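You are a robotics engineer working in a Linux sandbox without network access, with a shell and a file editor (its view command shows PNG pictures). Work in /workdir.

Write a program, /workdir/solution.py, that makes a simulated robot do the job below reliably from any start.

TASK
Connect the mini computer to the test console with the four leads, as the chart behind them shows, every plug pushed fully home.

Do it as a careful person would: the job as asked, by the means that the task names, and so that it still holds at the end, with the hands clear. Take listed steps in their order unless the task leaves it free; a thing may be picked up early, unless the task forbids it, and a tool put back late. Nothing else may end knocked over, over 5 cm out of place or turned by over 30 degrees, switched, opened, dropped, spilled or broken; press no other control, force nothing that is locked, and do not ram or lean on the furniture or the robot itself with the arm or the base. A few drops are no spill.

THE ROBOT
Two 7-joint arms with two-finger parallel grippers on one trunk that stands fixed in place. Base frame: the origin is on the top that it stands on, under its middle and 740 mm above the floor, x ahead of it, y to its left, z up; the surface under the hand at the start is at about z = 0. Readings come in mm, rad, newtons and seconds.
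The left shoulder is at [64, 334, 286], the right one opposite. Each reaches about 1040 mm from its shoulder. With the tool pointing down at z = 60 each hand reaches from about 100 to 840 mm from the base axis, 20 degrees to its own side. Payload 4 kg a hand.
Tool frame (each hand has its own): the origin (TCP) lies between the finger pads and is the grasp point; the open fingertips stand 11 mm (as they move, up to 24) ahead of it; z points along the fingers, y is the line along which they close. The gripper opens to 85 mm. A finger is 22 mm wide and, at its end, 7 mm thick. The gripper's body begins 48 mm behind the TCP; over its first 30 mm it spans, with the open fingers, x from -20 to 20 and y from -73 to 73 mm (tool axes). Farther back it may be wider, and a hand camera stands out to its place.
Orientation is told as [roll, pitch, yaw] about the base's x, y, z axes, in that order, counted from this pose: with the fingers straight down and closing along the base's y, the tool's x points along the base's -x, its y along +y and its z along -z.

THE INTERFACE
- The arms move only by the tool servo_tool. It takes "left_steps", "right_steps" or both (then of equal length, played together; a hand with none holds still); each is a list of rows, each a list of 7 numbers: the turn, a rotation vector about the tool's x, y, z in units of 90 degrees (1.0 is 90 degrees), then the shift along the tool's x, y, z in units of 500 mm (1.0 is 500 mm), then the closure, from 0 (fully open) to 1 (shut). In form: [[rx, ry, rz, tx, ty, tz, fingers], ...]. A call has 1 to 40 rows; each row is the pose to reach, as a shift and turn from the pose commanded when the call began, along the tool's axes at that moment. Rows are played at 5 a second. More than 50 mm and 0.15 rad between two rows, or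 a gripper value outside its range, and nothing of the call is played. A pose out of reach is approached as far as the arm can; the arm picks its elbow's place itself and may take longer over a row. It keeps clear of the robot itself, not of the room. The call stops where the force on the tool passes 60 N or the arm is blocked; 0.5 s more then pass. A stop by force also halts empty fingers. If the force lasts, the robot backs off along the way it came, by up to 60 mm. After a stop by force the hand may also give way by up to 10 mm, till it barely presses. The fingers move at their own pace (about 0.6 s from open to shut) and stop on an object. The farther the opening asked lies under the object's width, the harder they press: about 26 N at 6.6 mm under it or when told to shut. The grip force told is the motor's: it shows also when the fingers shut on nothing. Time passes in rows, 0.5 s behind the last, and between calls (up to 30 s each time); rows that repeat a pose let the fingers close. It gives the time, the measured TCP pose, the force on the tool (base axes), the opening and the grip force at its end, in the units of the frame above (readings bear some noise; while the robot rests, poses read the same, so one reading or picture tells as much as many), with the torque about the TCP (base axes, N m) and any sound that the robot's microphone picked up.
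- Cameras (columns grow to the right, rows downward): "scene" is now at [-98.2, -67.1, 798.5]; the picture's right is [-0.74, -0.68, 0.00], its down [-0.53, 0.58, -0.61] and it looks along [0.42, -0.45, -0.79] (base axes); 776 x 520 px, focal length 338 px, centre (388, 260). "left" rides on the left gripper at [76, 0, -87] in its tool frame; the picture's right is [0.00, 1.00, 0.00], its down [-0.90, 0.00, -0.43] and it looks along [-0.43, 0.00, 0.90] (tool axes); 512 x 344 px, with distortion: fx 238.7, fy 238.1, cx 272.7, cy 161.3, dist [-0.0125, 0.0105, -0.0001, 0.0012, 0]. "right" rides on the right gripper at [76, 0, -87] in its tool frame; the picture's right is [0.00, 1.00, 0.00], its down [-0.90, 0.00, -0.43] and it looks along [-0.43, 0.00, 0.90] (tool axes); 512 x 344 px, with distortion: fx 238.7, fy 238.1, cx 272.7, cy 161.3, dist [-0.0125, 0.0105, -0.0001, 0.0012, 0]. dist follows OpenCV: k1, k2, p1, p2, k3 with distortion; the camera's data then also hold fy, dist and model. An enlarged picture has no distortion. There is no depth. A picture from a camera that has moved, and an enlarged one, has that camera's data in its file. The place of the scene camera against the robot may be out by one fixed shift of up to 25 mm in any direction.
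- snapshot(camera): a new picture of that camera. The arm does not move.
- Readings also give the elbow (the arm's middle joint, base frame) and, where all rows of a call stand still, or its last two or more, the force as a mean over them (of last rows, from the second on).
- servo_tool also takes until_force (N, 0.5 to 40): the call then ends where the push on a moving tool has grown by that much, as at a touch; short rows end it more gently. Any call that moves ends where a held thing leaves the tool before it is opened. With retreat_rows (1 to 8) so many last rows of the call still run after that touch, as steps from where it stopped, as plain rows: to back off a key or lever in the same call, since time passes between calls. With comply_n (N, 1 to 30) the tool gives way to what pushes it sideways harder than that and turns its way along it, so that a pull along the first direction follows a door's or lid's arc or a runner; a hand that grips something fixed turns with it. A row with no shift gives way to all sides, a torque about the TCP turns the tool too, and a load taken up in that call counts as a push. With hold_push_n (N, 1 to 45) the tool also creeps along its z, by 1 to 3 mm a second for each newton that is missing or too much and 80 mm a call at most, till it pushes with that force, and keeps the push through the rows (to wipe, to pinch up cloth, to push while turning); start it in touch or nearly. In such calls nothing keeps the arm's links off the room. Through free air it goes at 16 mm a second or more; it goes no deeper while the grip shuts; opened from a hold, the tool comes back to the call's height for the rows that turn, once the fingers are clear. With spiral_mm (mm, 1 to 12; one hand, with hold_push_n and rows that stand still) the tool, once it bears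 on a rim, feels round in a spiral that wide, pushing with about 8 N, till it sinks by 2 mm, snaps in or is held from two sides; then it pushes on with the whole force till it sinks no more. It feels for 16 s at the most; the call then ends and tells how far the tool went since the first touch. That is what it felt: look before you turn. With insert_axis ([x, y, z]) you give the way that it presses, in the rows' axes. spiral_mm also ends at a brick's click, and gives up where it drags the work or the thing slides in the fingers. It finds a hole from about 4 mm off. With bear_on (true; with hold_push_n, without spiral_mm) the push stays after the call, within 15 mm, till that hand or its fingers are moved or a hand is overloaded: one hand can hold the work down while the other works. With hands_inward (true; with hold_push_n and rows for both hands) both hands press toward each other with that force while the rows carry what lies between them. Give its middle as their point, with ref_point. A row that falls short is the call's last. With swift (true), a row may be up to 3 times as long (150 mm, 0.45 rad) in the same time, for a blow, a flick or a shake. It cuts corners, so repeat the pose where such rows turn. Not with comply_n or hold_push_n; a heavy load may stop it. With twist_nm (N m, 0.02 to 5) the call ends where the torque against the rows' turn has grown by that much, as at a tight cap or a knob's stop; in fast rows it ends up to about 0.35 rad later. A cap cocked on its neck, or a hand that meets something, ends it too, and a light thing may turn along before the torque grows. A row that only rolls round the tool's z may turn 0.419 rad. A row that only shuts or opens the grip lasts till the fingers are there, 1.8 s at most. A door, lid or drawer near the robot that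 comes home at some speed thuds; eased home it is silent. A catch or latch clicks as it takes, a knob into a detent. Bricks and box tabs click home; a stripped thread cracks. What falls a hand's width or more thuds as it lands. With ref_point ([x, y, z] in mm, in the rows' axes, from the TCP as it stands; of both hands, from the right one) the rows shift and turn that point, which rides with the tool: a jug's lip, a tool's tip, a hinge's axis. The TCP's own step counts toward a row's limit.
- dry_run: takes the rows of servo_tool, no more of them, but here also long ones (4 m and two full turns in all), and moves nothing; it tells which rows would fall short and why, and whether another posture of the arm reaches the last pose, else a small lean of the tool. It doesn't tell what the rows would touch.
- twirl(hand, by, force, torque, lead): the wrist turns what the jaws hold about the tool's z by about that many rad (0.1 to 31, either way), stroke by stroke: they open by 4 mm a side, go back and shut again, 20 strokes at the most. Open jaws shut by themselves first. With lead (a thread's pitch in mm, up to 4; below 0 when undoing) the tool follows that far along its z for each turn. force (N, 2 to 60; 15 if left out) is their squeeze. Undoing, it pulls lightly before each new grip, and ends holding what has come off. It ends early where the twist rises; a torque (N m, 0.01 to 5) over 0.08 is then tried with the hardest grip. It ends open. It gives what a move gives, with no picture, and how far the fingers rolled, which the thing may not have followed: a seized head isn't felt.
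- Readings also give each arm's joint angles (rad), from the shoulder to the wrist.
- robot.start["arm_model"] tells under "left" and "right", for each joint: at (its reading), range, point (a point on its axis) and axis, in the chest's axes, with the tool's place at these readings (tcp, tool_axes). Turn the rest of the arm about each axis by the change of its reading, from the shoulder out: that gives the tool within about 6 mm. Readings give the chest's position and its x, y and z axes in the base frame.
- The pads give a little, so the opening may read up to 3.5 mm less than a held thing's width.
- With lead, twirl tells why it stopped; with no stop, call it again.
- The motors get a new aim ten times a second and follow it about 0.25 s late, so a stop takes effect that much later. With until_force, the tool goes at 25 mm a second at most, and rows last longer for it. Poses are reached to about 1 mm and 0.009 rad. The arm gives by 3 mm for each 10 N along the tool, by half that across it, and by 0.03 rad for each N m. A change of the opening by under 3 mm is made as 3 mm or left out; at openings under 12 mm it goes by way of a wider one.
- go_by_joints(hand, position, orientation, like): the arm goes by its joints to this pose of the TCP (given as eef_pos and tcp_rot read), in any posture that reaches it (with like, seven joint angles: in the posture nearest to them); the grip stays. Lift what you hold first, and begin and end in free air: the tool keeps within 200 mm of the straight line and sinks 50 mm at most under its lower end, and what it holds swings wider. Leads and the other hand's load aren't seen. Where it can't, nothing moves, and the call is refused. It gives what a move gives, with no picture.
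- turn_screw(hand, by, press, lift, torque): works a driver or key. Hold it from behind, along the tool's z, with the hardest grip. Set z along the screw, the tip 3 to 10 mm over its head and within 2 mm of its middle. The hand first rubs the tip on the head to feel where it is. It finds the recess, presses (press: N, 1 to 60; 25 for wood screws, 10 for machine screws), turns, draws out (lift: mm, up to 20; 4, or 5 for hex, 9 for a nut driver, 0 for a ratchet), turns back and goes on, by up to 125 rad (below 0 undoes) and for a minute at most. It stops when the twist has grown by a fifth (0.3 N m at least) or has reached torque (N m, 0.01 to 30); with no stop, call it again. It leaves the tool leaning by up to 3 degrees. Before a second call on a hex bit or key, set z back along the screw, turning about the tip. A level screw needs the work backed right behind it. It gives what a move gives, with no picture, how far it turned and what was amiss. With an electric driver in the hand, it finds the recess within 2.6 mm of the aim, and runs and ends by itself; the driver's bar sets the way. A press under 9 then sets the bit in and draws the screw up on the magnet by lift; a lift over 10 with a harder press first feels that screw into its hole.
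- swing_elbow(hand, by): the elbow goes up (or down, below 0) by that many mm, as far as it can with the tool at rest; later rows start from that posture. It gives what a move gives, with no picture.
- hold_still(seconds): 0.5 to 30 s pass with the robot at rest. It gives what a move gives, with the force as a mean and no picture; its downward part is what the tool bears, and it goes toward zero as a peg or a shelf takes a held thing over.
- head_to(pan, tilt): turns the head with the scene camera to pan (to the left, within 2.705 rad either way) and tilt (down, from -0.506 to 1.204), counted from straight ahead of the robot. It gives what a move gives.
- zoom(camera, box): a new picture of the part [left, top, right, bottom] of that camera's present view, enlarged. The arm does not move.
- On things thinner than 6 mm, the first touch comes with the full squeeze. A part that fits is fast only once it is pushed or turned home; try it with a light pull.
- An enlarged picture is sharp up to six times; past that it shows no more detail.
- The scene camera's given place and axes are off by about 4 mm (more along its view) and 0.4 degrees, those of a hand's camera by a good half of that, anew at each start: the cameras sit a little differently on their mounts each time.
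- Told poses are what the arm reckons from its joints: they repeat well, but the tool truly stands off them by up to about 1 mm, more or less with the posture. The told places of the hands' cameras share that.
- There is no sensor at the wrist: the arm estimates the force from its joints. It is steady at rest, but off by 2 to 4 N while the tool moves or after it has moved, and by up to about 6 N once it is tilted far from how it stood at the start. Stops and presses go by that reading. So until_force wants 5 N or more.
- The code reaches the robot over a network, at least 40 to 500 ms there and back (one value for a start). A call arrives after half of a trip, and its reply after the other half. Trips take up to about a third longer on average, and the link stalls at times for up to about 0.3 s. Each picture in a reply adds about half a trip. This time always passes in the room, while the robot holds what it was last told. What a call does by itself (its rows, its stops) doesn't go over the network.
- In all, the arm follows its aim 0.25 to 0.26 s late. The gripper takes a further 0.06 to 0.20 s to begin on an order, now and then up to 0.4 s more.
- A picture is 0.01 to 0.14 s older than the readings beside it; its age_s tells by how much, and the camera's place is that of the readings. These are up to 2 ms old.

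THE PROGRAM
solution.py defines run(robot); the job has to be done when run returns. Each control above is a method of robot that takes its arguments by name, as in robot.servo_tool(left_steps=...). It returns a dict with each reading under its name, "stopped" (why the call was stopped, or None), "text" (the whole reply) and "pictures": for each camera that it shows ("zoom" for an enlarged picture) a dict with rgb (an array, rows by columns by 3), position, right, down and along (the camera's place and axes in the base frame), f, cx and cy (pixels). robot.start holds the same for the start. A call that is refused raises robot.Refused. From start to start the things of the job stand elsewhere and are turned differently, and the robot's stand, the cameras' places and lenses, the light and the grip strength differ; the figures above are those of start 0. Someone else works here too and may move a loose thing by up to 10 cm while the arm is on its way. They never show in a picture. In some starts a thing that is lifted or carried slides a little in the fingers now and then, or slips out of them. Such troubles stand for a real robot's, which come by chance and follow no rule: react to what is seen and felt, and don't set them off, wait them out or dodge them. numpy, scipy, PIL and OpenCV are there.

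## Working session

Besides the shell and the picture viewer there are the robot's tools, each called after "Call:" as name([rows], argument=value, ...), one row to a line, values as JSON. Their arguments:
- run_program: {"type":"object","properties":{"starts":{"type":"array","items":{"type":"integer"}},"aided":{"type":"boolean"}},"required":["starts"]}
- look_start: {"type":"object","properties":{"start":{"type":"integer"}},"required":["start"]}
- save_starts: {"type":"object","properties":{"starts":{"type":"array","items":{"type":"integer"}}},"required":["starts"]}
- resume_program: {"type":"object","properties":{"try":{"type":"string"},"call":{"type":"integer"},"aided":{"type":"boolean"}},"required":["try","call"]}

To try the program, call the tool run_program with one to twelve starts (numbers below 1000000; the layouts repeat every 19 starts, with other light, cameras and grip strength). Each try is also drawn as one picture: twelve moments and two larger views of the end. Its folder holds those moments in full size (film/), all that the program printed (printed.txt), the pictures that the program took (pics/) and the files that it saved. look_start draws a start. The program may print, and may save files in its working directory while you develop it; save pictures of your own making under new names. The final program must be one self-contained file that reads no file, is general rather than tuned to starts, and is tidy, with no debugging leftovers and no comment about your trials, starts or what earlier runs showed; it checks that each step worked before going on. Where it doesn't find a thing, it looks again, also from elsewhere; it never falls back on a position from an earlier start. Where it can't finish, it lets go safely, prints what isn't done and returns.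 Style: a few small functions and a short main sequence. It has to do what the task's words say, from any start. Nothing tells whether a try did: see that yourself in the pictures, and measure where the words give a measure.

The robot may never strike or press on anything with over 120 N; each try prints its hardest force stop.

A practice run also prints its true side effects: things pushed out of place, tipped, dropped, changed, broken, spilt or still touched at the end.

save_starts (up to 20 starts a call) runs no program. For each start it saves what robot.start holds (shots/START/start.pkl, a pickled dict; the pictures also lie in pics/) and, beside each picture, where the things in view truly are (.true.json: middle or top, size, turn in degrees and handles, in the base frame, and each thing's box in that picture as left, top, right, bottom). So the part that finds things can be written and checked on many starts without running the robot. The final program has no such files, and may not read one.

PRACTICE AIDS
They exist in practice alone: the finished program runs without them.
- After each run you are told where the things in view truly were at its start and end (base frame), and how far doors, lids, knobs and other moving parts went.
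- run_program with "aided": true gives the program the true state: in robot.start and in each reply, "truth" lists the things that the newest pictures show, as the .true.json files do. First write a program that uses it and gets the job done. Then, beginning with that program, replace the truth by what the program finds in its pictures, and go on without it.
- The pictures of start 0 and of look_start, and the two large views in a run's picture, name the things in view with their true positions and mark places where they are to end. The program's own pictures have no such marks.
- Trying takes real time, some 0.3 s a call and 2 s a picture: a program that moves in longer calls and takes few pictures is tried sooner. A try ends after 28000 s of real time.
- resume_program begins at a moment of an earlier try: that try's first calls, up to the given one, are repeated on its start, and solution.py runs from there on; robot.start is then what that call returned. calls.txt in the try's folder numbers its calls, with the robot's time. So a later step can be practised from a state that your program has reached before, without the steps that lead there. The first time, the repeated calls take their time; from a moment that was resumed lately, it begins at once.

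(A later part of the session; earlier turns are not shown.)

Call:
run_program(starts=[38,40,42,45,50,55])

```text
start 38: the program ran to its end; ended at 1257 s after 865 calls; force stops 0; side effects: none; picture: runs/010_start38/film.png
truly, at the start (base frame, mm): black power lead middle [312.0, -459.0, 3.0]; black plug middle [195.0, -327.0, 6.0], turned 40.0 degrees; black plug middle [424.0, -596.0, 6.0], turned -140.0 degrees; red video lead middle [237.0, -544.0, 3.0]; red plug middle [355.0, -676.0, 6.0], turned -137.0 degrees; white usb lead middle [379.0, -409.0, 3.0]; white plug middle [251.0, -289.0, 5.0], turned 46.0 degrees; white plug middle [503.0, -536.0, 5.0], turned -134.0 degrees; blue network lead middle [264.0, -499.0, 3.0]; blue plug middle [387.0, -628.0, 6.0], turned -135.0 degrees; teal staff t-shirt middle [350.0, 19.0, 56.0], its own corners (two of the hem, then the upper outer ends) [[269.0, -25.0, 6.0], [316.0, -4.0, 5.0], [323.0, -91.0, 19.0], [337.0, -64.0, 5.0]], the middle of its top edge [374.0, 48.0, 100.0], 10% lying open; test console middle [527.0, -393.0, 56.0], turned -45.0 degrees; white washing tub middle [350.0, 21.0, 40.0], turned -45.0 degrees; mini computer middle [364.0, -260.0, 30.0], turned -44.0 degrees
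truly, at the end (base frame, mm): black power lead middle [303.0, -391.0, 36.0]; black plug middle [277.0, -247.0, 36.0], turned -42.0 degrees; black plug middle [426.0, -396.0, 36.0], turned -45.0 degrees; red video lead middle [295.0, -481.0, 25.0]; red plug middle [178.0, -591.0, -23.0], turned 124.0 degrees; red plug middle [451.0, -420.0, 36.0], turned -46.0 degrees; white usb lead middle [366.0, -453.0, 18.0]; white plug middle [351.0, -321.0, 36.0], turned -44.0 degrees; white plug middle [500.0, -470.0, 36.0], turned -46.0 degrees; blue network lead middle [348.0, -438.0, 26.0]; blue plug middle [377.0, -344.0, 36.0], turned -45.0 degrees; blue plug middle [477.0, -444.0, 36.0], turned -46.0 degrees; teal staff t-shirt middle [350.0, 19.0, 56.0], its own corners (two of the hem, then the upper outer ends) [[269.0, -25.0, 6.0], [316.0, -4.0, 5.0], [323.0, -91.0, 19.0], [337.0, -64.0, 5.0]], the middle of its top edge [374.0, 48.0, 100.0], 10% lying open; white washing tub middle [350.0, 21.0, 40.0], turned -45.0 degrees; test console middle [528.0, -392.0, 56.0], turned -45.0 degrees; mini computer middle [379.0, -243.0, 30.0], turned -45.0 degrees
white lead, computer: the plug does not go in
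black lead, computer: the fingers came down on something
blue lead, console: the plug does not go in
blue lead, console: the plug does not go in
red lead, computer: the plug was not found
red lead, computer: the plug was not found
red lead, computer: the plug was not found
black lead, computer: the plug does not go in
red lead, computer: the plug was not found
red lead, computer: the plug was not found
red lead, computer: the plug was not found
red lead, computer: the plug was not found
Not done: the red lead is not plugged into the computer.
calls 865 sim 1256.5 cpu 80 blocked 24 stagings 11 rakes 1

start 40: the program ran to its end; ended at 550 s after 338 calls; force stops 0; side effects: none; picture: runs/010_start40/film.png
truly, at the start (base frame, mm): black power lead middle [403.0, -490.0, 3.0]; black plug middle [264.0, -381.0, 6.0], turned 51.0 degrees; black plug middle [537.0, -605.0, 6.0], turned -129.0 degrees; red video lead middle [315.0, -609.0, 3.0]; red plug middle [187.0, -488.0, 6.0], turned 45.0 degrees; red plug middle [438.0, -736.0, 6.0], turned -135.0 degrees; white usb lead middle [443.0, -461.0, 3.0]; white plug middle [313.0, -341.0, 5.0], turned 46.0 degrees; white plug middle [567.0, -586.0, 5.0], turned -134.0 degrees; blue network lead middle [346.0, -564.0, 3.0]; blue plug middle [229.0, -429.0, 6.0], turned 40.0 degrees; blue plug middle [458.0, -703.0, 6.0], turned -140.0 degrees; teal staff t-shirt middle [421.0, -51.0, 56.0], its own corners (two of the hem, then the upper outer ends) [[339.0, -96.0, 6.0], [386.0, -75.0, 5.0], [394.0, -162.0, 19.0], [407.0, -134.0, 5.0]], the middle of its top edge [445.0, -23.0, 100.0], 10% lying open; white washing tub middle [421.0, -50.0, 40.0], turned -45.0 degrees; mini computer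 middle [448.0, -314.0, 30.0], turned -45.0 degrees; test console middle [598.0, -464.0, 56.0], turned -45.0 degrees
truly, at the end (base frame, mm): black power lead middle [362.0, -450.0, 23.0]; black plug middle [347.0, -316.0, 36.0], turned -45.0 degrees; black plug middle [497.0, -466.0, 36.0], turned -45.0 degrees; red video lead middle [386.0, -476.0, 28.0]; red plug middle [372.0, -341.0, 36.0], turned -45.0 degrees; red plug middle [521.0, -491.0, 36.0], turned -45.0 degrees; white usb lead middle [437.0, -524.0, 20.0]; white plug middle [421.0, -391.0, 36.0], turned -45.0 degrees; white plug middle [570.0, -541.0, 36.0], turned -45.0 degrees; blue network lead middle [428.0, -533.0, 20.0]; blue plug middle [447.0, -414.0, 36.0], turned -45.0 degrees; blue plug middle [547.0, -515.0, 36.0], turned -45.0 degrees; teal staff t-shirt middle [421.0, -51.0, 56.0], its own corners (two of the hem, then the upper outer ends) [[339.0, -96.0, 6.0], [386.0, -75.0, 5.0], [394.0, -162.0, 19.0], [407.0, -134.0, 5.0]], the middle of its top edge [445.0, -23.0, 100.0], 10% lying open; white washing tub middle [421.0, -50.0, 40.0], turned -45.0 degrees; test console middle [599.0, -463.0, 56.0], turned -45.0 degrees; mini computer middle [449.0, -313.0, 30.0], turned -45.0 degrees
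All four leads are plugged in.
calls 338 sim 547.9 cpu 35 blocked 0 stagings 1 rakes 1

start 42: the program ran to its end; ended at 834 s after 451 calls; force stops 0; side effects: none; picture: runs/010_start42/film.png
truly, at the start (base frame, mm): black power lead middle [268.0, -574.0, 4.0]; black plug middle [142.0, -463.0, 6.0], turned 29.0 degrees; black plug middle [430.0, -632.0, 6.0], turned -105.0 degrees; red video lead middle [250.0, -610.0, 3.0]; red plug middle [120.0, -491.0, 6.0], turned 46.0 degrees; red plug middle [375.0, -735.0, 6.0], turned -134.0 degrees; white usb lead middle [355.0, -461.0, 3.0]; white plug middle [224.0, -343.0, 5.0], turned 47.0 degrees; white plug middle [481.0, -585.0, 5.0], turned -133.0 degrees; blue network lead middle [292.0, -558.0, 3.0]; blue plug middle [171.0, -426.0, 6.0], turned 44.0 degrees; blue plug middle [405.0, -698.0, 6.0], turned -137.0 degrees; teal staff t-shirt middle [350.0, -51.0, 56.0], its own corners (two of the hem, then the upper outer ends) [[269.0, -96.0, 6.0], [316.0, -75.0, 5.0], [323.0, -162.0, 19.0], [337.0, -134.0, 5.0]], the middle of its top edge [374.0, -23.0, 100.0], 10% lying open; white washing tub middle [350.0, -50.0, 40.0], turned -45.0 degrees; mini computer middle [378.0, -314.0, 30.0], turned -45.0 degrees
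truly, at the end (base frame, mm): black power lead middle [281.0, -582.0, 18.0]; black plug middle [163.0, -665.0, -60.0], turned 121.0 degrees; black plug middle [421.0, -472.0, 36.0], turned -44.0 degrees; red video lead middle [298.0, -595.0, 20.0]; red plug middle [176.0, -660.0, -60.0], turned 120.0 degrees; red plug middle [445.0, -497.0, 36.0], turned -44.0 degrees; white usb lead middle [363.0, -526.0, 22.0]; white plug middle [350.0, -391.0, 36.0], turned -45.0 degrees; white plug middle [495.0, -546.0, 36.0], turned -46.0 degrees; blue network lead middle [354.0, -535.0, 21.0]; blue plug middle [377.0, -414.0, 36.0], turned -45.0 degrees; blue plug middle [472.0, -520.0, 36.0], turned -45.0 degrees; teal staff t-shirt middle [350.0, -51.0, 56.0], its own corners (two of the hem, then the upper outer ends) [[269.0, -96.0, 6.0], [316.0, -75.0, 5.0], [323.0, -162.0, 19.0], [337.0, -134.0, 5.0]], the middle of its top edge [374.0, -23.0, 100.0], 10% lying open; white washing tub middle [350.0, -50.0, 40.0], turned -45.0 degrees; test console middle [523.0, -468.0, 56.0], turned -45.0 degrees; mini computer middle [378.0, -313.0, 30.0], turned -45.0 degrees
black lead, computer: the fingers came down on something
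black lead, computer: the fingers came down on something
black lead, computer: the fingers came down on something
black lead, computer: the fingers came down on something
red lead, computer: the fingers came down on something
red lead, computer: the fingers came down on something
red lead, computer: the fingers came down on something
red lead, computer: the fingers came down on something
black lead, computer: the fingers came down on something
black lead, computer: the fingers came down on something
black lead, computer: the fingers came down on something
red lead, computer: the plug was not found
red lead, computer: the plug was not found
red lead, computer: the plug was not found
red lead, computer: the plug was not found
Not done: the black lead is not plugged into the computer.
Not done: the red lead is not plugged into the computer.
calls 451 sim 830.8 cpu 65 blocked 0 stagings 1 rakes 1

start 45: the program ran to its end; ended at 830 s after 569 calls; force stops 0; side effects: none; picture: runs/010_start45/film.png
truly, at the start (base frame, mm): black power lead middle [319.0, -529.0, 3.0]; black plug middle [189.0, -410.0, 6.0], turned 46.0 degrees; black plug middle [444.0, -655.0, 6.0], turned -134.0 degrees; red video lead middle [250.0, -597.0, 3.0]; red plug middle [119.0, -479.0, 6.0], turned 47.0 degrees; red plug middle [377.0, -720.0, 6.0], turned -133.0 degrees; white usb lead middle [358.0, -468.0, 3.0]; white plug middle [239.0, -337.0, 5.0], turned 41.0 degrees; white plug middle [471.0, -603.0, 5.0], turned -139.0 degrees; blue network lead middle [270.0, -548.0, 3.0]; blue plug middle [144.0, -421.0, 6.0], turned 44.0 degrees; blue plug middle [390.0, -680.0, 6.0], turned -136.0 degrees; teal staff t-shirt middle [350.0, -51.0, 56.0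], its own corners (two of the hem, then the upper outer ends) [[269.0, -96.0, 6.0], [316.0, -75.0, 5.0], [323.0, -162.0, 19.0], [337.0, -134.0, 5.0]], the middle of its top edge [374.0, -23.0, 100.0], 10% lying open; white washing tub middle [350.0, -50.0, 40.0], turned -45.0 degrees
truly, at the end (base frame, mm): black power lead middle [304.0, -528.0, 11.0]; black plug middle [282.0, -434.0, 7.0], turned -49.0 degrees; black plug middle [417.0, -468.0, 36.0], turned -50.0 degrees; red video lead middle [286.0, -583.0, 21.0]; red plug middle [155.0, -643.0, -53.0], turned 113.0 degrees; red plug middle [439.0, -495.0, 36.0], turned -50.0 degrees; white usb lead middle [353.0, -526.0, 21.0]; white plug middle [350.0, -391.0, 36.0], turned -45.0 degrees; white plug middle [484.0, -549.0, 36.0], turned -50.0 degrees; blue network lead middle [338.0, -520.0, 28.0]; blue plug middle [376.0, -414.0, 36.0], turned -45.0 degrees; blue plug middle [463.0, -521.0, 36.0], turned -50.0 degrees; teal staff t-shirt middle [350.0, -51.0, 56.0], its own corners (two of the hem, then the upper outer ends) [[269.0, -96.0, 6.0], [316.0, -75.0, 5.0], [323.0, -162.0, 19.0], [337.0, -134.0, 5.0]], the middle of its top edge [374.0, -23.0, 100.0], 10% lying open; white washing tub middle [350.0, -50.0, 40.0], turned -45.0 degrees; test console middle [518.0, -474.0, 56.0], turned -50.0 degrees; mini computer middle [378.0, -313.0, 30.0], turned -45.0 degrees
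red lead, computer: the plug was not found
red lead, computer: the plug was not found
red lead, computer: the plug was not found
black lead, computer: the plug does not go in
black lead, computer: the plug does not go in
red lead, computer: the plug was not found
red lead, computer: the plug was not found
red lead, computer: the plug was not found
red lead, computer: the plug was not found
Not done: the black lead is not plugged into the computer.
Not done: the red lead is not plugged into the computer.
calls 569 sim 829.1 cpu 67 blocked 12 stagings 9 rakes 1

start 50: the program ran to its end; ended at 715 s after 429 calls; force stops 0; side effects: none; picture: runs/010_start50/film.png
truly, at the start (base frame, mm): black power lead middle [350.0, -487.0, 4.0]; black plug middle [194.0, -405.0, 6.0], turned 61.0 degrees; black plug middle [496.0, -588.0, 6.0], turned -129.0 degrees; red video lead middle [245.0, -610.0, 3.0]; red plug middle [368.0, -737.0, 6.0], turned -135.0 degrees; white usb lead middle [352.0, -510.0, 3.0]; white plug middle [236.0, -383.0, 5.0], turned 47.0 degrees; white plug middle [470.0, -638.0, 5.0], turned -128.0 degrees; blue network lead middle [282.0, -547.0, 3.0]; blue plug middle [403.0, -679.0, 6.0], turned -136.0 degrees; teal staff t-shirt middle [350.0, -51.0, 56.0], its own corners (two of the hem, then the upper outer ends) [[269.0, -96.0, 6.0], [316.0, -75.0, 5.0], [323.0, -162.0, 19.0], [337.0, -134.0, 5.0]], the middle of its top edge [374.0, -23.0, 100.0], 10% lying open; test console middle [527.0, -464.0, 56.0], turned -45.0 degrees; white washing tub middle [350.0, -50.0, 40.0], turned -45.0 degrees; mini computer middle [378.0, -314.0, 30.0], turned -45.0 degrees
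truly, at the end (base frame, mm): black power lead middle [331.0, -573.0, 11.0]; black plug middle [344.0, -605.0, 19.0], turned 96.0 degrees; black plug middle [426.0, -467.0, 36.0], turned -43.0 degrees; red video lead middle [315.0, -475.0, 26.0]; red plug middle [300.0, -341.0, 36.0], turned -45.0 degrees; red plug middle [450.0, -491.0, 36.0], turned -46.0 degrees; white usb lead middle [368.0, -516.0, 19.0]; white plug middle [350.0, -391.0, 36.0], turned -45.0 degrees; white plug middle [499.0, -541.0, 36.0], turned -47.0 degrees; blue network lead middle [358.0, -533.0, 19.0]; blue plug middle [376.0, -414.0, 36.0], turned -45.0 degrees; blue plug middle [476.0, -515.0, 36.0], turned -45.0 degrees; teal staff t-shirt middle [350.0, -51.0, 56.0], its own corners (two of the hem, then the upper outer ends) [[269.0, -96.0, 6.0], [316.0, -75.0, 5.0], [323.0, -162.0, 19.0], [337.0, -134.0, 5.0]], the middle of its top edge [374.0, -23.0, 100.0], 10% lying open; white washing tub middle [350.0, -50.0, 40.0], turned -45.0 degrees; mini computer middle [378.0, -313.0, 30.0], turned -45.0 degrees; test console middle [528.0, -463.0, 56.0], turned -45.0 degrees
black lead, computer: the fingers came down on something
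black lead, computer: the fingers came down on something
black lead, computer: the fingers came down on something
black lead, computer: the fingers came down on something
black lead, computer: the fingers did not close on the plug
black lead, computer: the hand was stopped on its way
Not done: the black lead is not plugged into the computer.
calls 429 sim 713.3 cpu 54 blocked 0 stagings 4 rakes 1

start 55: the program ran to its end; ended at 501 s after 350 calls; force stops 0; side effects: none; picture: runs/010_start55/film.png
truly, at the start (base frame, mm): black power lead middle [399.0, -517.0, 3.0]; black plug middle [273.0, -392.0, 6.0], turned 44.0 degrees; black plug middle [519.0, -646.0, 6.0], turned -136.0 degrees; red video lead middle [307.0, -612.0, 3.0]; red plug middle [426.0, -742.0, 6.0], turned -136.0 degrees; white usb lead middle [455.0, -461.0, 3.0]; white plug middle [333.0, -334.0, 5.0], turned 43.0 degrees; white plug middle [572.0, -593.0, 5.0], turned -137.0 degrees; blue network lead middle [341.0, -551.0, 3.0]; blue plug middle [211.0, -428.0, 6.0], turned 45.0 degrees; blue plug middle [465.0, -679.0, 6.0], turned -135.0 degrees; teal staff t-shirt middle [421.0, -51.0, 56.0], its own corners (two of the hem, then the upper outer ends) [[339.0, -96.0, 6.0], [386.0, -75.0, 5.0], [394.0, -162.0, 19.0], [407.0, -134.0, 5.0]], the middle of its top edge [445.0, -23.0, 100.0], 10% lying open; test console middle [598.0, -464.0, 56.0], turned -45.0 degrees; mini computer middle [448.0, -314.0, 30.0], turned -45.0 degrees; white washing tub middle [421.0, -50.0, 40.0], turned -45.0 degrees
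truly, at the end (base frame, mm): black power lead middle [362.0, -450.0, 23.0]; black plug middle [347.0, -316.0, 36.0], turned -45.0 degrees; black plug middle [496.0, -466.0, 36.0], turned -46.0 degrees; red video lead middle [386.0, -475.0, 28.0]; red plug middle [371.0, -341.0, 36.0], turned -45.0 degrees; red plug middle [521.0, -491.0, 36.0], turned -45.0 degrees; white usb lead middle [436.0, -524.0, 21.0]; white plug middle [421.0, -391.0, 36.0], turned -45.0 degrees; white plug middle [571.0, -541.0, 36.0], turned -45.0 degrees; blue network lead middle [428.0, -533.0, 22.0]; blue plug middle [447.0, -414.0, 36.0], turned -45.0 degrees; blue plug middle [547.0, -515.0, 36.0], turned -45.0 degrees; teal staff t-shirt middle [421.0, -51.0, 56.0], its own corners (two of the hem, then the upper outer ends) [[339.0, -96.0, 6.0], [386.0, -75.0, 5.0], [394.0, -162.0, 19.0], [407.0, -134.0, 5.0]], the middle of its top edge [445.0, -23.0, 100.0], 10% lying open; white washing tub middle [421.0, -50.0, 40.0], turned -45.0 degrees; test console middle [598.0, -463.0, 56.0], turned -45.0 degrees; mini computer middle [449.0, -313.0, 30.0], turned -45.0 degrees
All four leads are plugged in.
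calls 350 sim 500.0 cpu 35 blocked 2 stagings 1 rakes 1
```

```bash
cd /workdir && cat dev/src.py
```

```text
"""Connects the mini computer to the test console with four leads, as the chart behind them shows.

The right arm does the work, guided by its hand camera. Lengths are in mm, angles in degrees and
forces in newtons, in the base frame. The pose of a box or a plug is [x, y, z, yaw], where yaw is
the way in which a plug goes in.
"""
from collections import Counter
from itertools import product

import cv2
import numpy as np
from scipy.optimize import minimize
from scipy.spatial.transform import Rotation

UP = np.array([0.0, 0.0, 1.0])
DOWN = np.diag([-1.0, 1.0, -1.0])

# Each plug's body is 28 long: its width and height, the length of its nose, and its socket's size.
PLUGS = {'white': (16, 9, 9), 'black': (11, 11, 10), 'blue': (14, 12, 13), 'red': (20, 11, 9)}
HOLES = {'white': (13.3, 5.7), 'black': (6.7, 6.7), 'blue': (13.0, 9.2), 'red': (15.3, 5.7)}
# Each box has five sockets over a row of vents: the plugs that fit them, from left to right.
SOCKETS = {'computer': ('black', 'red', 'white', 'white', 'blue'),
           'console': ('black', 'red', 'blue', 'white', 'white')}
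SOCKET_PITCH, SOCKET_HEIGHT = 35, 36
# The housings and the console's buttons, as two corners (out of the face, to its right, up).
SOLIDS = {'computer': [((-130, -94, 0), (0, 94, 60))],
          'console': [((-130, -94, 0), (0, 94, 112)), ((0, 37, 73), (4, 82, 90))]}

# The wrist lies behind the tool and has to stay within a shell round the shoulder.
SHOULDER, WRIST, NEAREST, FARTHEST = np.array([60.0, -330.0, 286.0]), 309.5, 248, 730
FINGER = 24
OPEN = 85
LEANS = sorted(range(-16, 39, 2), key=lambda lean: abs(lean - 11.5))
TRIES = 8


class Trouble(Exception):
    """A step did not work."""


# ---------------------------------------------------------------- geometry

def level(yaw):
    """Level axes: ahead, left, up."""
    return Rotation.from_euler('z', yaw, degrees=True).as_matrix()


def tool(yaw, lean=0.0, roll=0.0):
    """Tool axes with the fingers down and the camera behind them, leaning back and to the right."""
    return Rotation.from_euler('yxz', [-lean, roll, yaw], degrees=True).as_matrix() @ DOWN


def at(pose, out=0.0, right=0.0, up=0.0):
    """The point so far back from a pose, to its right and above it."""
    return pose[:3] + level(pose[3]) @ (-out, -right, up)


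def local(pose, points):
    """The inverse of at()."""
    return (points - pose[:3]) @ level(pose[3]) * (-1, -1, 1)


def shifted(pose, out=0.0, right=0.0, up=0.0, turn=0.0):
    return np.r_[at(pose, out, right, up), pose[3] + turn]


def blend(start, end, share):
    """The tool pose so far along the way from one to another."""
    turn = Rotation.from_matrix(start[1].T @ end[1]).as_rotvec()
    return start[0] + share * (end[0] - start[0]), start[1] @ Rotation.from_rotvec(share * turn).as_matrix()


def between(start, end, step):
    """Tool poses after start up to end, close enough together to be rows."""
    turn = Rotation.from_matrix(start[1].T @ end[1]).magnitude()
    count = int(max(np.linalg.norm(end[0] - start[0]) / step, turn / 0.13)) + 1
    return [blend(start, end, k / count) for k in range(1, count + 1)]


def gripper_points(opening):
    """Points on the outside of the fingers, their links, the housing and the camera (tool axes)."""
    z, half = np.arange(FINGER, -80, -4), opening / 2
    x = np.interp(-z, (10, 15), (11, 20))
    y = np.interp(-z, (-24, -12, 0, 15, 34, 62), (half + 7, half + 9, half + 19, half + 29, half + 34, 66))
    fingers = [np.c_[i * x, j * np.minimum(y, 75), z] for i in (-1, 1) for j in (-1, -0.5, 0, 0.5, 1)]
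    ring = np.c_[np.cos(np.arange(16) * np.pi / 8), np.sin(np.arange(16) * np.pi / 8), np.zeros(16)]
    housing = [43 * ring - depth * UP for depth in range(66, 170, 12)]
    camera = [32 * ring[:, order] + (76, 0, -87) for order in ((0, 1, 2), (0, 2, 1), (2, 0, 1))]
    return np.vstack(fingers + housing + camera)


def fingertip(opening):
    """How far the fingertips stand ahead of the tool's origin."""
    return np.sqrt(57.5 ** 2 - (opening / 2 - 5.5) ** 2) - 32.9


def polish(score, start, steps):
    """The best score near start, and where it is."""
    simplex = np.vstack([np.zeros(len(steps)), np.diag(steps)])
    best = minimize(lambda change: -score(start + change), simplex[0], method='Nelder-Mead',
                    options={'initial_simplex': simplex, 'xatol': 0.02, 'fatol': 1e-4})
    return -best.fun, start + best.x


# ---------------------------------------------------------------- pictures

class Picture:
    def __init__(self, rgb, eye, axes, f, cx, cy):
        self.rgb, self.eye, self.f = rgb.astype(np.float32), eye, f
        self.grey = cv2.GaussianBlur(self.rgb.mean(2), (0, 0), 0.6)
        self.matrix = np.array([[f, 0, cx - 0.5], [0, f, cy - 0.5], [0, 0, 1]]) @ axes.T

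    def pixels(self, points):
        rays = (points - self.eye) @ self.matrix.T
        return rays[..., :2] / rays[..., 2:]

    def span(self, length, near):
        """So many mm near a point, as an odd number of pixels."""
        return int(length * self.f / np.linalg.norm(near - self.eye)) | 1

    def flatten(self, image, corner, across, down, size):
        """An image of this picture, redrawn on a plane."""
        warp = self.matrix @ np.column_stack([across, down, corner - self.eye])
        return cv2.warpPerspective(image, warp, size, flags=cv2.INTER_LINEAR | cv2.WARP_INVERSE_MAP)

    def plan(self, image, pose, size, scale=1):
        """An image from above: columns run to the right of the pose and rows out of it."""
        ahead, left, _ = level(pose[3]).T
        return self.flatten(image, pose[:3], -left / scale, -ahead / scale, size)

    def front(self, image, pose, margin=0):
        """The lowest 60 mm of a box's face, square on, at two pixels a mm."""
        corner, size = at(pose, 0, -90 - margin, 60 + margin), (360 + 4 * margin, 112 + 4 * margin)
        return self.flatten(image, corner, -level(pose[3])[:, 1] / 2, -UP / 2, size)

    def ink(self, near):
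        """Small dark marks: lettering, vents and holes."""
        paper = cv2.morphologyEx(self.grey, cv2.MORPH_CLOSE, np.ones((self.span(13, near),) * 2, np.uint8))
        return (paper - self.grey) / (paper + 25)

    def colours(self, near):
        """How much each pixel looks like each lead, judged against the wood of the table."""
        rgb = cv2.GaussianBlur(self.rgb, (0, 0), 0.7) + 3
        r, g, b = rgb.transpose(2, 0, 1)
        wood = rgb[(r > 1.28 * b) & (r < 2.2 * b) & (r < 1.5 * g) & (g > 70)]
        balance = np.median(wood, 0) / (1.14, 1, 0.765) if len(wood) > 2000 else np.full(3, 190)
        r, g, b = channels = np.log(rgb / balance).astype(np.float32).transpose(2, 0, 1)
        least, most = channels.min(0), channels.max(0)
        coarse = np.uint8(np.clip(least[::4, ::4] * 80 + 190, 0, 255))
        around = cv2.resize(cv2.medianBlur(coarse, min(self.span(18, near), 101)), least.shape[::-1])
        contrast = least - (around - 190.0) / 80
        return {'wood': ramp(r - b, 0.2, 0.3), 'red': ramp(r - g, 0.3, 0.55), 'blue': ramp(b - r, 0.35, 0.8),
                'black': ramp(most, -0.25, -0.55) * ramp(r - b, 0.42, 0.27) * ramp(b - r, 0.5, 0.3)
                * ramp(r - g, 0.4, 0.25) * ramp(contrast, -0.1, -0.3),
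                'white': ramp(contrast, 0.12, 0.27) * ramp(most - least, 0.26, 0.14) * ramp(least, -0.25, 0)}


def ramp(values, zero, one):
    return np.clip((values - zero) / (one - zero), 0, 1).astype(np.float32)


def likeness(a, b):
    a, b = a - a.mean(), b - b.mean()
    return float((a * b).sum() / np.sqrt((a * a).sum() * (b * b).sum() + 1e-9))


def word(grey):
    """The dark lettering in a crop, stretched to one size."""
    ink = np.clip(np.percentile(grey, 85) - grey, 0, None)
    rows, columns = np.nonzero(ink >= 0.45 * ink.max())
    crop = ink[rows.min():rows.max() + 1, columns.min():columns.max() + 1]
    return cv2.GaussianBlur(cv2.resize(crop, (80, 20), interpolation=cv2.INTER_AREA), (0, 0), 1)


# ---------------------------------------------------------------- the boxes

def drawn_face(name):
    """The vents and socket holes of a box, as Picture.front would show them."""
    large = np.zeros((1120, 3600), np.uint8)
    holes = [(SOCKET_PITCH * (k - 2), SOCKET_HEIGHT, *HOLES[kind]) for k, kind in enumerate(SOCKETS[name])]
    for x, z, width, height in holes + [(x, 14.2, 2.2, 11) for x in range(-80, 81, 5)]:
        shape = ((20 * (x + 90) + 4.5, 20 * (60 - z) + 4.5), (20 * width, 20 * height), 0)
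        if width == height:
            cv2.ellipse(large, shape, 255, -1)
        else:
            cv2.fillConvexPoly(large, np.rint(cv2.boxPoints(shape)).astype(np.int32), 255)
    small = cv2.resize(large, (360, 112), interpolation=cv2.INTER_AREA)
    return cv2.GaussianBlur(small / np.float32(255), (0, 0), 0.8)


def fit_face(picture, pose, pattern):
    """How well, and at which pose within about a centimetre, a face shows in a picture."""
    ink, guesses = picture.ink(pose[:3]), []
    for out, turn in product((-6, -3, 0, 3, 6), (-2, 0, 2)):
        guess = shifted(pose, out, turn=turn)
        _, score, _, (x, y) = cv2.minMaxLoc(
            cv2.matchTemplate(picture.front(ink, guess, 12), pattern, cv2.TM_CCOEFF_NORMED))
        guesses.append((score, shifted(guess, 0, x / 2 - 12, 12 - y / 2)))
    start = max(guesses, key=lambda guess: guess[0])[1]
    return polish(lambda guess: likeness(picture.front(ink, guess), pattern), start, [0.7] * 4)


def vent_rows(picture, around):
    """The poses of the two likeliest rows of vents within about 12 cm of a pose."""
    ink, rows = picture.ink(around[:3]), []
    comb = np.tile(np.cos(np.arange(-165, 166) * np.pi / 5), (5, 1)).astype(np.float32)
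    for turn in np.arange(-30, 31, 1.5):
        corner = shifted(shifted(around, turn=turn), -130, -220, 14 - around[2])
        scores = cv2.matchTemplate(picture.plan(ink, corner, (880, 520), 2), comb, cv2.TM_CCORR)
        for first, half in ((0, scores[:, :275]), (275, scores[:, 275:])):
            _, score, _, (x, y) = cv2.minMaxLoc(half)
            rows.append((score, shifted(corner, (y + 2) / 2, (first + x + 165) / 2, -14)))
    rows = [pose for _, pose in sorted(rows, key=lambda row: -row[0])]
    return rows[:1] + [pose for pose in rows if np.linalg.norm(pose[:2] - rows[0][:2]) > 100][:1]


class Box:
    """One of the two boxes; its pose is that of the middle of its face, down on the table."""

    def __init__(self, name):
        self.name, self.pose, self.pattern = name, None, drawn_face(name)
        self.labels, self.wanted, self.home = [], {}, set()

    def seat(self, colour):
        """The pose of a lead's plug when it is home."""
        return shifted(self.pose, 14, SOCKET_PITCH * (self.wanted[colour] - 2), SOCKET_HEIGHT)

    def distance(self, points):
        """How near these points come to the box, its buttons or the plugs in it."""
        plugs = [(SOCKET_PITCH * (self.wanted[c] - 2), PLUGS[c][0] / 2) for c in self.home]
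        solids = SOLIDS[self.name] + [((0, x - half, 0), (40, x + half, 42)) for x, half in plugs]
        low, high = np.array(solids).transpose(1, 0, 2)[:, :, None]
        inside = local(self.pose, points)
        return np.linalg.norm(inside - np.clip(inside, low, high), axis=2).min()

    def follow(self, picture):
        """Measures the box anew near its last pose; False if it isn't there."""
        score, pose = fit_face(picture, self.pose, self.pattern)
        found = score > 0.2 and abs(pose[2] - self.pose[2]) < 6
        self.pose = pose if found else self.pose
        return found

    def learn(self, picture):
        """Keeps the look of the bare face, and the lettering over each socket."""
        self.pattern = picture.front(picture.ink(self.pose[:3]), self.pose)
        face = picture.front(picture.grey, self.pose)
        self.labels = [word(face[8:30, 6 + 70 * k:75 + 70 * k]) for k in range(5)]


def middle(boxes):
    """The pose midway between the two faces."""
    return np.mean([box.pose for box in boxes], 0) * (1, 1, 0, 1)


# ---------------------------------------------------------------- the chart

def chart_views(picture):
    """Square-on views of what may be the chart's two dark panels and the lines that join them."""
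    for share in (0.68, 0.6, 0.76):
        dark = np.uint8(picture.grey < share * np.percentile(picture.grey, 95))
        for contour in cv2.findContours(dark, cv2.RETR_LIST, cv2.CHAIN_APPROX_SIMPLE)[0]:
            if cv2.contourArea(contour, True) < -12000 and contour.min() > 0:
                points = contour[:, 0].astype(np.float32)
                corners = points[(points @ np.array([[1, -1, 1, -1], [1, 1, -1, -1]])).argmax(0)]
                square = np.float32([(0, 0), (600, 0), (0, 400), (600, 400)])
                yield cv2.warpPerspective(picture.rgb, cv2.getPerspectiveTransform(corners, square), (600, 400))


def read_view(view, boxes):
    """For each box the socket of each lead, and how well the names matched."""
    lines = {y: np.log(view[y - 3:y + 4, 215:385].mean((0, 1)) + 1) for y in (100, 183, 267, 351)}
    wanted, scores = [{} for _ in boxes], []
    for colour, look in (('red', (1, -1, 0)), ('blue', (-1, 0, 1)), ('black', (-1, -1, -1)), ('white', (1, 1, 1))):
        y = max(lines, key=lambda row: lines[row] @ look)
        del lines[y]
        for box, sockets, x in zip(boxes, wanted, (22, 412)):
            name = word(view[y - 23:y + 23, x:x + 166].mean(2))
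            score, sockets[colour] = max((likeness(name, box.labels[k]), k)
                                         for k, kind in enumerate(SOCKETS[box.name]) if kind == colour)
            scores.append(score)
    return np.mean(scores), wanted


# ---------------------------------------------------------------- the plugs

def plug_stamp(colour, turn):
    """A filter for a plug from above: a body with a cable behind it and bare table elsewhere."""
    half = PLUGS[colour][0] / 2 + 1
    out, right = np.mgrid[-36:37, -36:37]
    back, side, _ = local(np.array([0, 0, 0, turn]), np.dstack([-out, -right, 0 * out])).transpose(2, 0, 1)
    side = abs(side)
    parts = ((0.8, (abs(back) < 14) & (side < half)), (0.2, (abs(back - 24) < 8) & (side < 3)),
             (-0.6, (abs(back - 6) < 22) & (abs(side - half - 3.5) < 2.5)),
             (-0.4, (abs(back + 26) < 8) & (side < half + 3)))
    return sum(weight * part / part.sum() for weight, part in parts).astype(np.float32)


def plug_outline(picture, colour, pose):
    """Where a plug's body with its neck, and where its nose would show in a picture."""
    width, height, nose = PLUGS[colour]
    circle = np.c_[np.cos(np.arange(0.5, 16) * np.pi / 8), np.sin(np.arange(0.5, 16) * np.pi / 8)]
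    section = circle if colour == 'black' else np.sign(circle) * abs(circle) ** 0.25

    def solid(*ends):
        points = np.vstack([np.c_[np.full(16, x), rim] for x, rim in ends]) @ level(pose[3]).T + pose[:3]
        hull = cv2.convexHull(np.rint(16 * picture.pixels(points)).astype(np.int32))
< truncated lines 308-467 >
... then shows below the fingers."""
        self.travel((target - axes @ (self.eye + distance * np.array([-0.276, 0, 0.961])), axes))

    def look(self, target, width):
        """An enlarged picture, so many mm wide, round a point."""
        place, axes = self.pose()
        ray, f = self.sight.T @ (axes.T @ (target - place) - self.eye), self.lens['f']
        size = np.array(self.lens['rgb'].shape[1::-1])
        half = size / 2 * np.clip(f * width / ray[2] / size[0], 1 / 6, 1)
        centre = np.clip(f * ray[:2] / ray[2] + (self.lens['cx'], self.lens['cy']), half, size - half)
        shot = self.robot.zoom(camera='right', box=np.r_[centre - half, centre + half].tolist())['pictures']['zoom']
        sight = np.column_stack([shot[key] for key in ('right', 'down', 'along')])
        return Picture(shot['rgb'], shot['position'] + axes @ self.mount[:3],
                       Rotation.from_rotvec(axes @ self.mount[3:]).as_matrix() @ sight,
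                       shot['f'], shot['cx'], shot['cy'])


# ---------------------------------------------------------------- getting ready

def overlook(hand, place):
    """Takes the open hand to where its camera sees both boxes and the table in front of them."""
    hand.travel((at(place, 235, 0, 342), tool(place[3], 6)))
    hand.jaws(OPEN)


def spot_boxes(hand, boxes, around):
    """Looks for both faces from above a pose; True if it found them."""
    overlook(hand, around)
    pictures = [(hand.look(at(around, 0, right, 30), 400), shifted(around, 0, right)) for right in (-106, 106)]
    rows = [(picture, row) for picture, near in pictures for row in vent_rows(picture, near)]
    fits = [[fit_face(picture, row, box.pattern) for picture, row in rows] for box in boxes]
    pairs = [pair for pair in product(*fits) if np.linalg.norm(pair[0][1][:2] - pair[1][1][:2]) > 180]
    best = max(pairs, key=lambda pair: pair[0][0] + pair[1][0], default=[(0, None)])
    if min(score for score, _ in best) < 0.45:
        return False
    for box, (_, pose) in zip(boxes, best):
        box.pose = pose
    hand.boxes = boxes
    return True


def find_boxes(hand, boxes):
    """Searches the arm's side of the table, from the middle of its reach outwards."""
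    ahead = np.r_[SHOULDER[:2], 0, 45]
    lookouts = [shifted(ahead, out, right, 0, turn) for turn in (0, -40, 40) for out in (-200, -80)
                for right in (320, 400, 240)]
    for around in ([middle(boxes)] if hand.boxes else []) + lookouts:
        if spot_boxes(hand, boxes, around) and spot_boxes(hand, boxes, middle(boxes)):
            return
    raise Trouble('the computer and the console were not found')


def inspect(hand, box, turn=0, lean=35, roll=0, distance=240):
    """A close picture of a box's face, in which the box has been measured anew."""
    hand.view(at(box.pose, up=30), tool(box.pose[3] + turn, lean, roll), distance)
    picture = hand.look(at(box.pose, up=30), 240)
    if not box.follow(picture):
        raise Trouble(f'the {box.name} is not where it was')
    return picture


def calibrate(hand, box):
    """Finds how the camera sits on its mount: the shift and turn with which all views of a box agree."""
    rows, sides = [], []
    for view in ((0, 12, 0, 270), (-35, 30, 0, 230), (0, 35, -25, 230), (35, 30, 0, 230), (0, 45, 0, 170)):
        eye = inspect(hand, box, *view).eye
        axes = hand.pose()[1]
        rows.append(4 * np.hstack([axes, np.cross(axes.T, at(box.pose, up=20) - eye).T, -np.eye(3)]))
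        sides.append(-4 * box.pose[:3])
    likely = np.diag([1 / 2] * 3 + [1 / np.radians(0.25)] * 3 + [0, 0, 1 / 1.5])
    hand.mount += np.linalg.lstsq(np.vstack(rows + [likely]), np.hstack(sides + [np.zeros(9)]), rcond=None)[0][:6]


def push_back(hand, box):
    """Eases a box back against the rail behind it, which then bears the push of the plugs."""
    for lean, right in product((24, 16, 10, 4), (0, 20)):
        axes = tool(box.pose[3], lean)
        place = at(box.pose, 22, right, 24) - FINGER * axes[:, 2]
        if hand.fits((place, axes), 0, 8, 4):
            hand.travel((place + 70 * UP, axes))
            hand.jaws(0)
            hand.move((place, axes), step=15, until_force=12)
            ahead = level(box.pose[3])[:, 0]
            hand.shift(60 * ahead, 3, until_force=14)
            hand.shift(-25 * ahead, 10)
            hand.shift(80 * UP)
            return


def read_chart(hand, boxes):
    """Learns from the chart behind the boxes which socket each lead belongs in."""
    place = middle(boxes)
    for out, right, width in ((110, 0, 600), (160, 0, 720), (110, 60, 720), (110, -60, 720), (200, 0, 1000)):
        hand.travel((at(place, out, right, 330), tool(place[3], 68)))
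        picture = hand.look(at(place, -240, 0, 260), width)
        for view in chart_views(picture):
            certainty, wanted = read_view(view, boxes)
            if certainty > 0.7:
                for box, sockets in zip(boxes, wanted):
                    box.wanted = sockets
                return
    raise Trouble('the chart could not be read')


def prepare(hand, boxes):
    find_boxes(hand, boxes)
    calibrate(hand, boxes[1])
    for box in boxes:
        inspect(hand, box)
        box.learn(inspect(hand, box))
    read_chart(hand, boxes)
    for box in boxes:
        inspect(hand, box)
        push_back(hand, box)
        hand.jaws(OPEN)
    find_boxes(hand, boxes)


def survey(hand, boxes):
    """Looks over the boxes and the leads."""
    overlook(hand, middle(boxes))
    if not all(box.follow(hand.look(at(box.pose, up=30), 300)) for box in boxes):
        find_boxes(hand, boxes)
    return Table([hand.look(at(middle(boxes), 150, right), 480) for right in (-130, 130)], boxes)


# ---------------------------------------------------------------- handling the plugs

def leans_for(hand, colour, box):
    """The leans at which the hand can push this plug home."""
    grips = [Grip(colour, lean) for lean in LEANS]
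    return [grip.lean for grip in grips if hand.fits(grip.at(box.seat(colour), -0.5), grip.width + 8, 1.5)
            and hand.fits(grip.at(box.seat(colour), PLUGS[colour][2] + 13), grip.width, 1.5, 2)]


def choose_grip(hand, table, colour, pose, leans, by_cable=False):
    """A grip that reaches the plug, clear of the boxes and (given a table) of the other leads."""
    for side, lean in product((0, 3, -3), leans):
        grip = Grip(colour, lean, by_cable, side)
        if hand.fits(grip.at(pose), grip.width + 12, 4, 6) and (not table or grip.has_room(table, pose)):
            return grip
    return None


def take(hand, grip, pose):
    """Picks a plug up. The fingertips feel for the table, which tells how high it sits in them."""
    hand.travel(grip.at(pose, up=65))
    hand.jaws(grip.width + 12)
    score, pose = fit_plug(hand.look(pose[:3], 110), grip.colour, pose)
    if score < 0.45 or not hand.fits(grip.at(pose), hand.opening, 1):
        raise Trouble('the plug is not where it was')
    hand.move(grip.at(pose, up=14), step=15, until_force=12)
    hand.play([grip.at(pose, up=-3.5)], 4, until_force=12)
    lag = FINGER - fingertip(hand.opening)
    above = hand.pose()[0][2] - grip.at(pose, up=-1 - lag)[0][2]
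    if above > 3:
        raise Trouble('the fingers came down on something')
    hand.move(grip.at(pose, up=above + 0.6), step=5)
    if abs(hand.jaws(0) - grip.width) > 2.2:
        raise Trouble('the fingers did not close on the plug')
    grip.offset[1:] = 0, hand.pose()[0][2] - pose[2] - above
    hand.holding = grip
    hand.move(grip.at(pose, up=55), step=12)


def check_hold(hand):
    if abs(hand.state['right_opening'] - hand.holding.width) > 2.2:
        hand.holding = None
        raise Trouble('the plug slipped out of the fingers')


def free_place(hand, table, grip, pose, leans):
    """The nearest bare place to lay the held plug, from which it can be taken at one of these leans."""
    places, towards = [], (table.middle[3] - pose[3] + 180) % 360 - 180
    for out, right, turn in product(range(90, 251, 20), range(-140, 141, 20), towards * np.arange(3) / 3):
        place = np.r_[at(table.middle, out, right, PLUGS[grip.colour][1] / 2), pose[3] + turn]
        if hand.fits(grip.at(place), grip.width + 12, 8, 4):
            crowd = table.covered(grip.colour, place, np.arange(-28, 45, 3), np.arange(-27, 28, 3))
            places.append((np.linalg.norm(place[:2] - pose[:2]) + abs(turn) + 2 * crowd, place))
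    places = [place for _, place in sorted(places, key=lambda place: place[0])]
    for place in places:
        sprung = (shifted(place, turn=-20), shifted(place, turn=20), shifted(place, -15))
        if all(choose_grip(hand, None, grip.colour, near, leans) for near in sprung):
            return place
    return places[0]


def lay_down(hand, place):
    grip = hand.holding
    hand.travel(grip.at(place, up=50), 20)
    hand.play([grip.at(place, up=0.5)], 5, until_force=10)
    hand.jaws(grip.width + 10)
    hand.holding = None
    hand.shift(70 * UP, 15)


def rake(hand, colour, pose, box):
    """Draws a plug that lies too near a face for the gripper away from it, with shut fingertips."""
    out, right, _ = local(box.pose, at(pose, 19))
    start, end = max(14, out - 30), max(out + 8, 68 if box.name == 'console' else 50)
    for aside, roll, lean in product((0, -12, 12, -24, 24), (0, 22), (26, 14, 4, 34)):
        axes = tool(box.pose[3], lean, roll)
        height = 1.5 + 11 * abs(axes[2, 0]) + 7 * abs(axes[2, 1]) - box.pose[2]
        first, last = (at(box.pose, y, right + aside, height) - FINGER * axes[:, 2] for y in (start, end))
        above = first - 90 * axes[:, 2]
        if all(hand.fits((place, axes), 0, 2, 3) for place in (above, (above + first) / 2, first, last)):
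            hand.travel((above, axes))
            hand.jaws(0)
            hand.move((first - 14 * axes[:, 2], axes), step=12, until_force=12)
            hand.play([(first, axes)], 3, until_force=8)
            hand.shift(last - first, 5, until_force=15)
            hand.shift((first - last) * 3 / (end - start) + 6 * UP, 5)
            hand.shift(-80 * axes[:, 2], 15)
            return
    raise Trouble('the plug cannot be reached')


def push_home(hand, grip, seat):
    """Pushes the held plug in from just in front of its socket; True once it has snapped home."""
    ahead, nose = level(seat[3])[:, 0], PLUGS[grip.colour][2]
    for gap in (10, 7, 4.5, 2.5):
        hand.move(grip.at(seat, nose + gap), step=8, until_force=10)
    for reach in range(7, 37, 3):
        hand.play([grip.at(seat, nose - reach)], 2)
        depth = nose + (hand.pose()[0] - grip.at(seat)[0]) @ ahead
        if 'snap' in str(hand.state.get('heard')):
            hand.shift(2 * ahead, 2)
            hand.play([grip.at(seat, nose - depth)], 4)
            return True
        if hand.state['stopped'] or reach - depth > (16 if depth > 2 else 4.5) or depth > nose + 5:
            break
    hand.play([grip.at(seat, nose + 10)], 4)
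    return False


def plug_in(hand, box):
    grip, nose = hand.holding, PLUGS[hand.holding.colour][2]
    hand.travel(grip.at(box.seat(grip.colour), nose + 16, 28), 20)
    check_hold(hand)
    if not box.follow(hand.look(at(box.pose, up=30), 230)):
        raise Trouble(f'the {box.name} is not where it was')
    seat = box.seat(grip.colour)
    hand.move(grip.at(seat, nose + 13), step=8, until_force=12)
    for right, up in ((0, 0), (0, 1.2), (0, -1.2), (1.2, 0), (-1.2, 0), (0, 2.4), (0, -2.4)):
        if push_home(hand, grip, shifted(seat, 0, right, up)):
            hand.jaws(grip.width + 8)
            hand.holding = None
            hand.shift(at(seat, 2, 0, 30) - seat[:3], 8)
            hand.shift(at(seat, 25, 0, 70) - seat[:3])
            box.home.add(grip.colour)
            return
        check_hold(hand)
    raise Trouble('the plug does not go in')


def let_go(hand, table, box):
    """After a failed step: lays down whatever the hand holds and lifts the hand clear."""
    place, axes = hand.pose()
    if hand.holding:
        grip, yaw = hand.holding, np.degrees(np.arctan2(-axes[0, 1], axes[1, 1]))
        hand.shift(axes[:, 0] * (10, 10, 0), 5)
        hand.shift(max(0, 90 - place[2]) * UP, 12)
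        lay_down(hand, free_place(hand, table, grip, np.r_[place, yaw], leans_for(hand, grip.colour, box)))
    else:
        hand.jaws(hand.state['right_opening'] + 8 if hand.opening == 0 else hand.opening)
        hand.shift(max(0, 130 - place[2]) * UP, 12)


def work_on(hand, table, colour, box):
    """Does the next thing for one end of a lead: plugs it in, or else moves it to a better place."""
    pose, leans = table.plug_for(colour, box), leans_for(hand, colour, box)
    if pose is None:
        raise Trouble('the plug was not found')
    if grip := choose_grip(hand, table, colour, pose, leans):
        take(hand, grip, pose)
        plug_in(hand, box)
    elif grip := (choose_grip(hand, table, colour, pose, LEANS)
                  or choose_grip(hand, table, colour, pose, LEANS, by_cable=True)
                  or choose_grip(hand, None, colour, pose, LEANS)):
        take(hand, grip, pose)
        lay_down(hand, free_place(hand, table, grip, pose, leans))
    else:
        rake(hand, colour, pose, min(table.boxes, key=lambda near: near.distance(pose[None, :3])))


def next_end(hand, table, ends):
    """The first of the ends, or the one whose plug lies where that one would have to be raked."""
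    pose = table.plug_for(*ends[0])
    if pose is not None and not choose_grip(hand, None, ends[0][0], pose, LEANS):
        for colour, box in ends[1:]:
            other = table.plug_for(colour, box)
            if other is not None and np.linalg.norm(other[:2] - pose[:2]) < 85 and local(table.middle, other[:3])[0] < 110:
                if choose_grip(hand, table, colour, other, leans_for(hand, colour, box)):
                    return colour, box
    return ends[0]


def open_ends(boxes):
    return [(colour, box) for colour in PLUGS for box in boxes[::-1] if colour not in box.home]


def connect(hand, boxes):
    tried = Counter()
    while True:
        table = survey(hand, boxes)
        ends = sorted((end for end in open_ends(boxes) if tried[end] < TRIES), key=lambda end: tried[end] // 4)
        if not ends:
            return
        colour, box = next_end(hand, table, ends)
        tried[colour, box] += 1
        try:
            work_on(hand, table, colour, box)
        except Trouble as trouble:
            print(f'{colour} lead, {box.name}: {trouble}')
            let_go(hand, table, box)


def run(robot):
    hand, boxes = Hand(robot), [Box('computer'), Box('console')]
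    try:
        prepare(hand, boxes)
        connect(hand, boxes)
    except (Trouble, robot.Refused) as trouble:
        print(f'Stopped: {trouble}')
    for colour, box in open_ends(boxes):
        print(f'Not done: the {colour} lead is not plugged into the {box.name}.')
    if not open_ends(boxes):
        print('All four leads are plugged in.')
```

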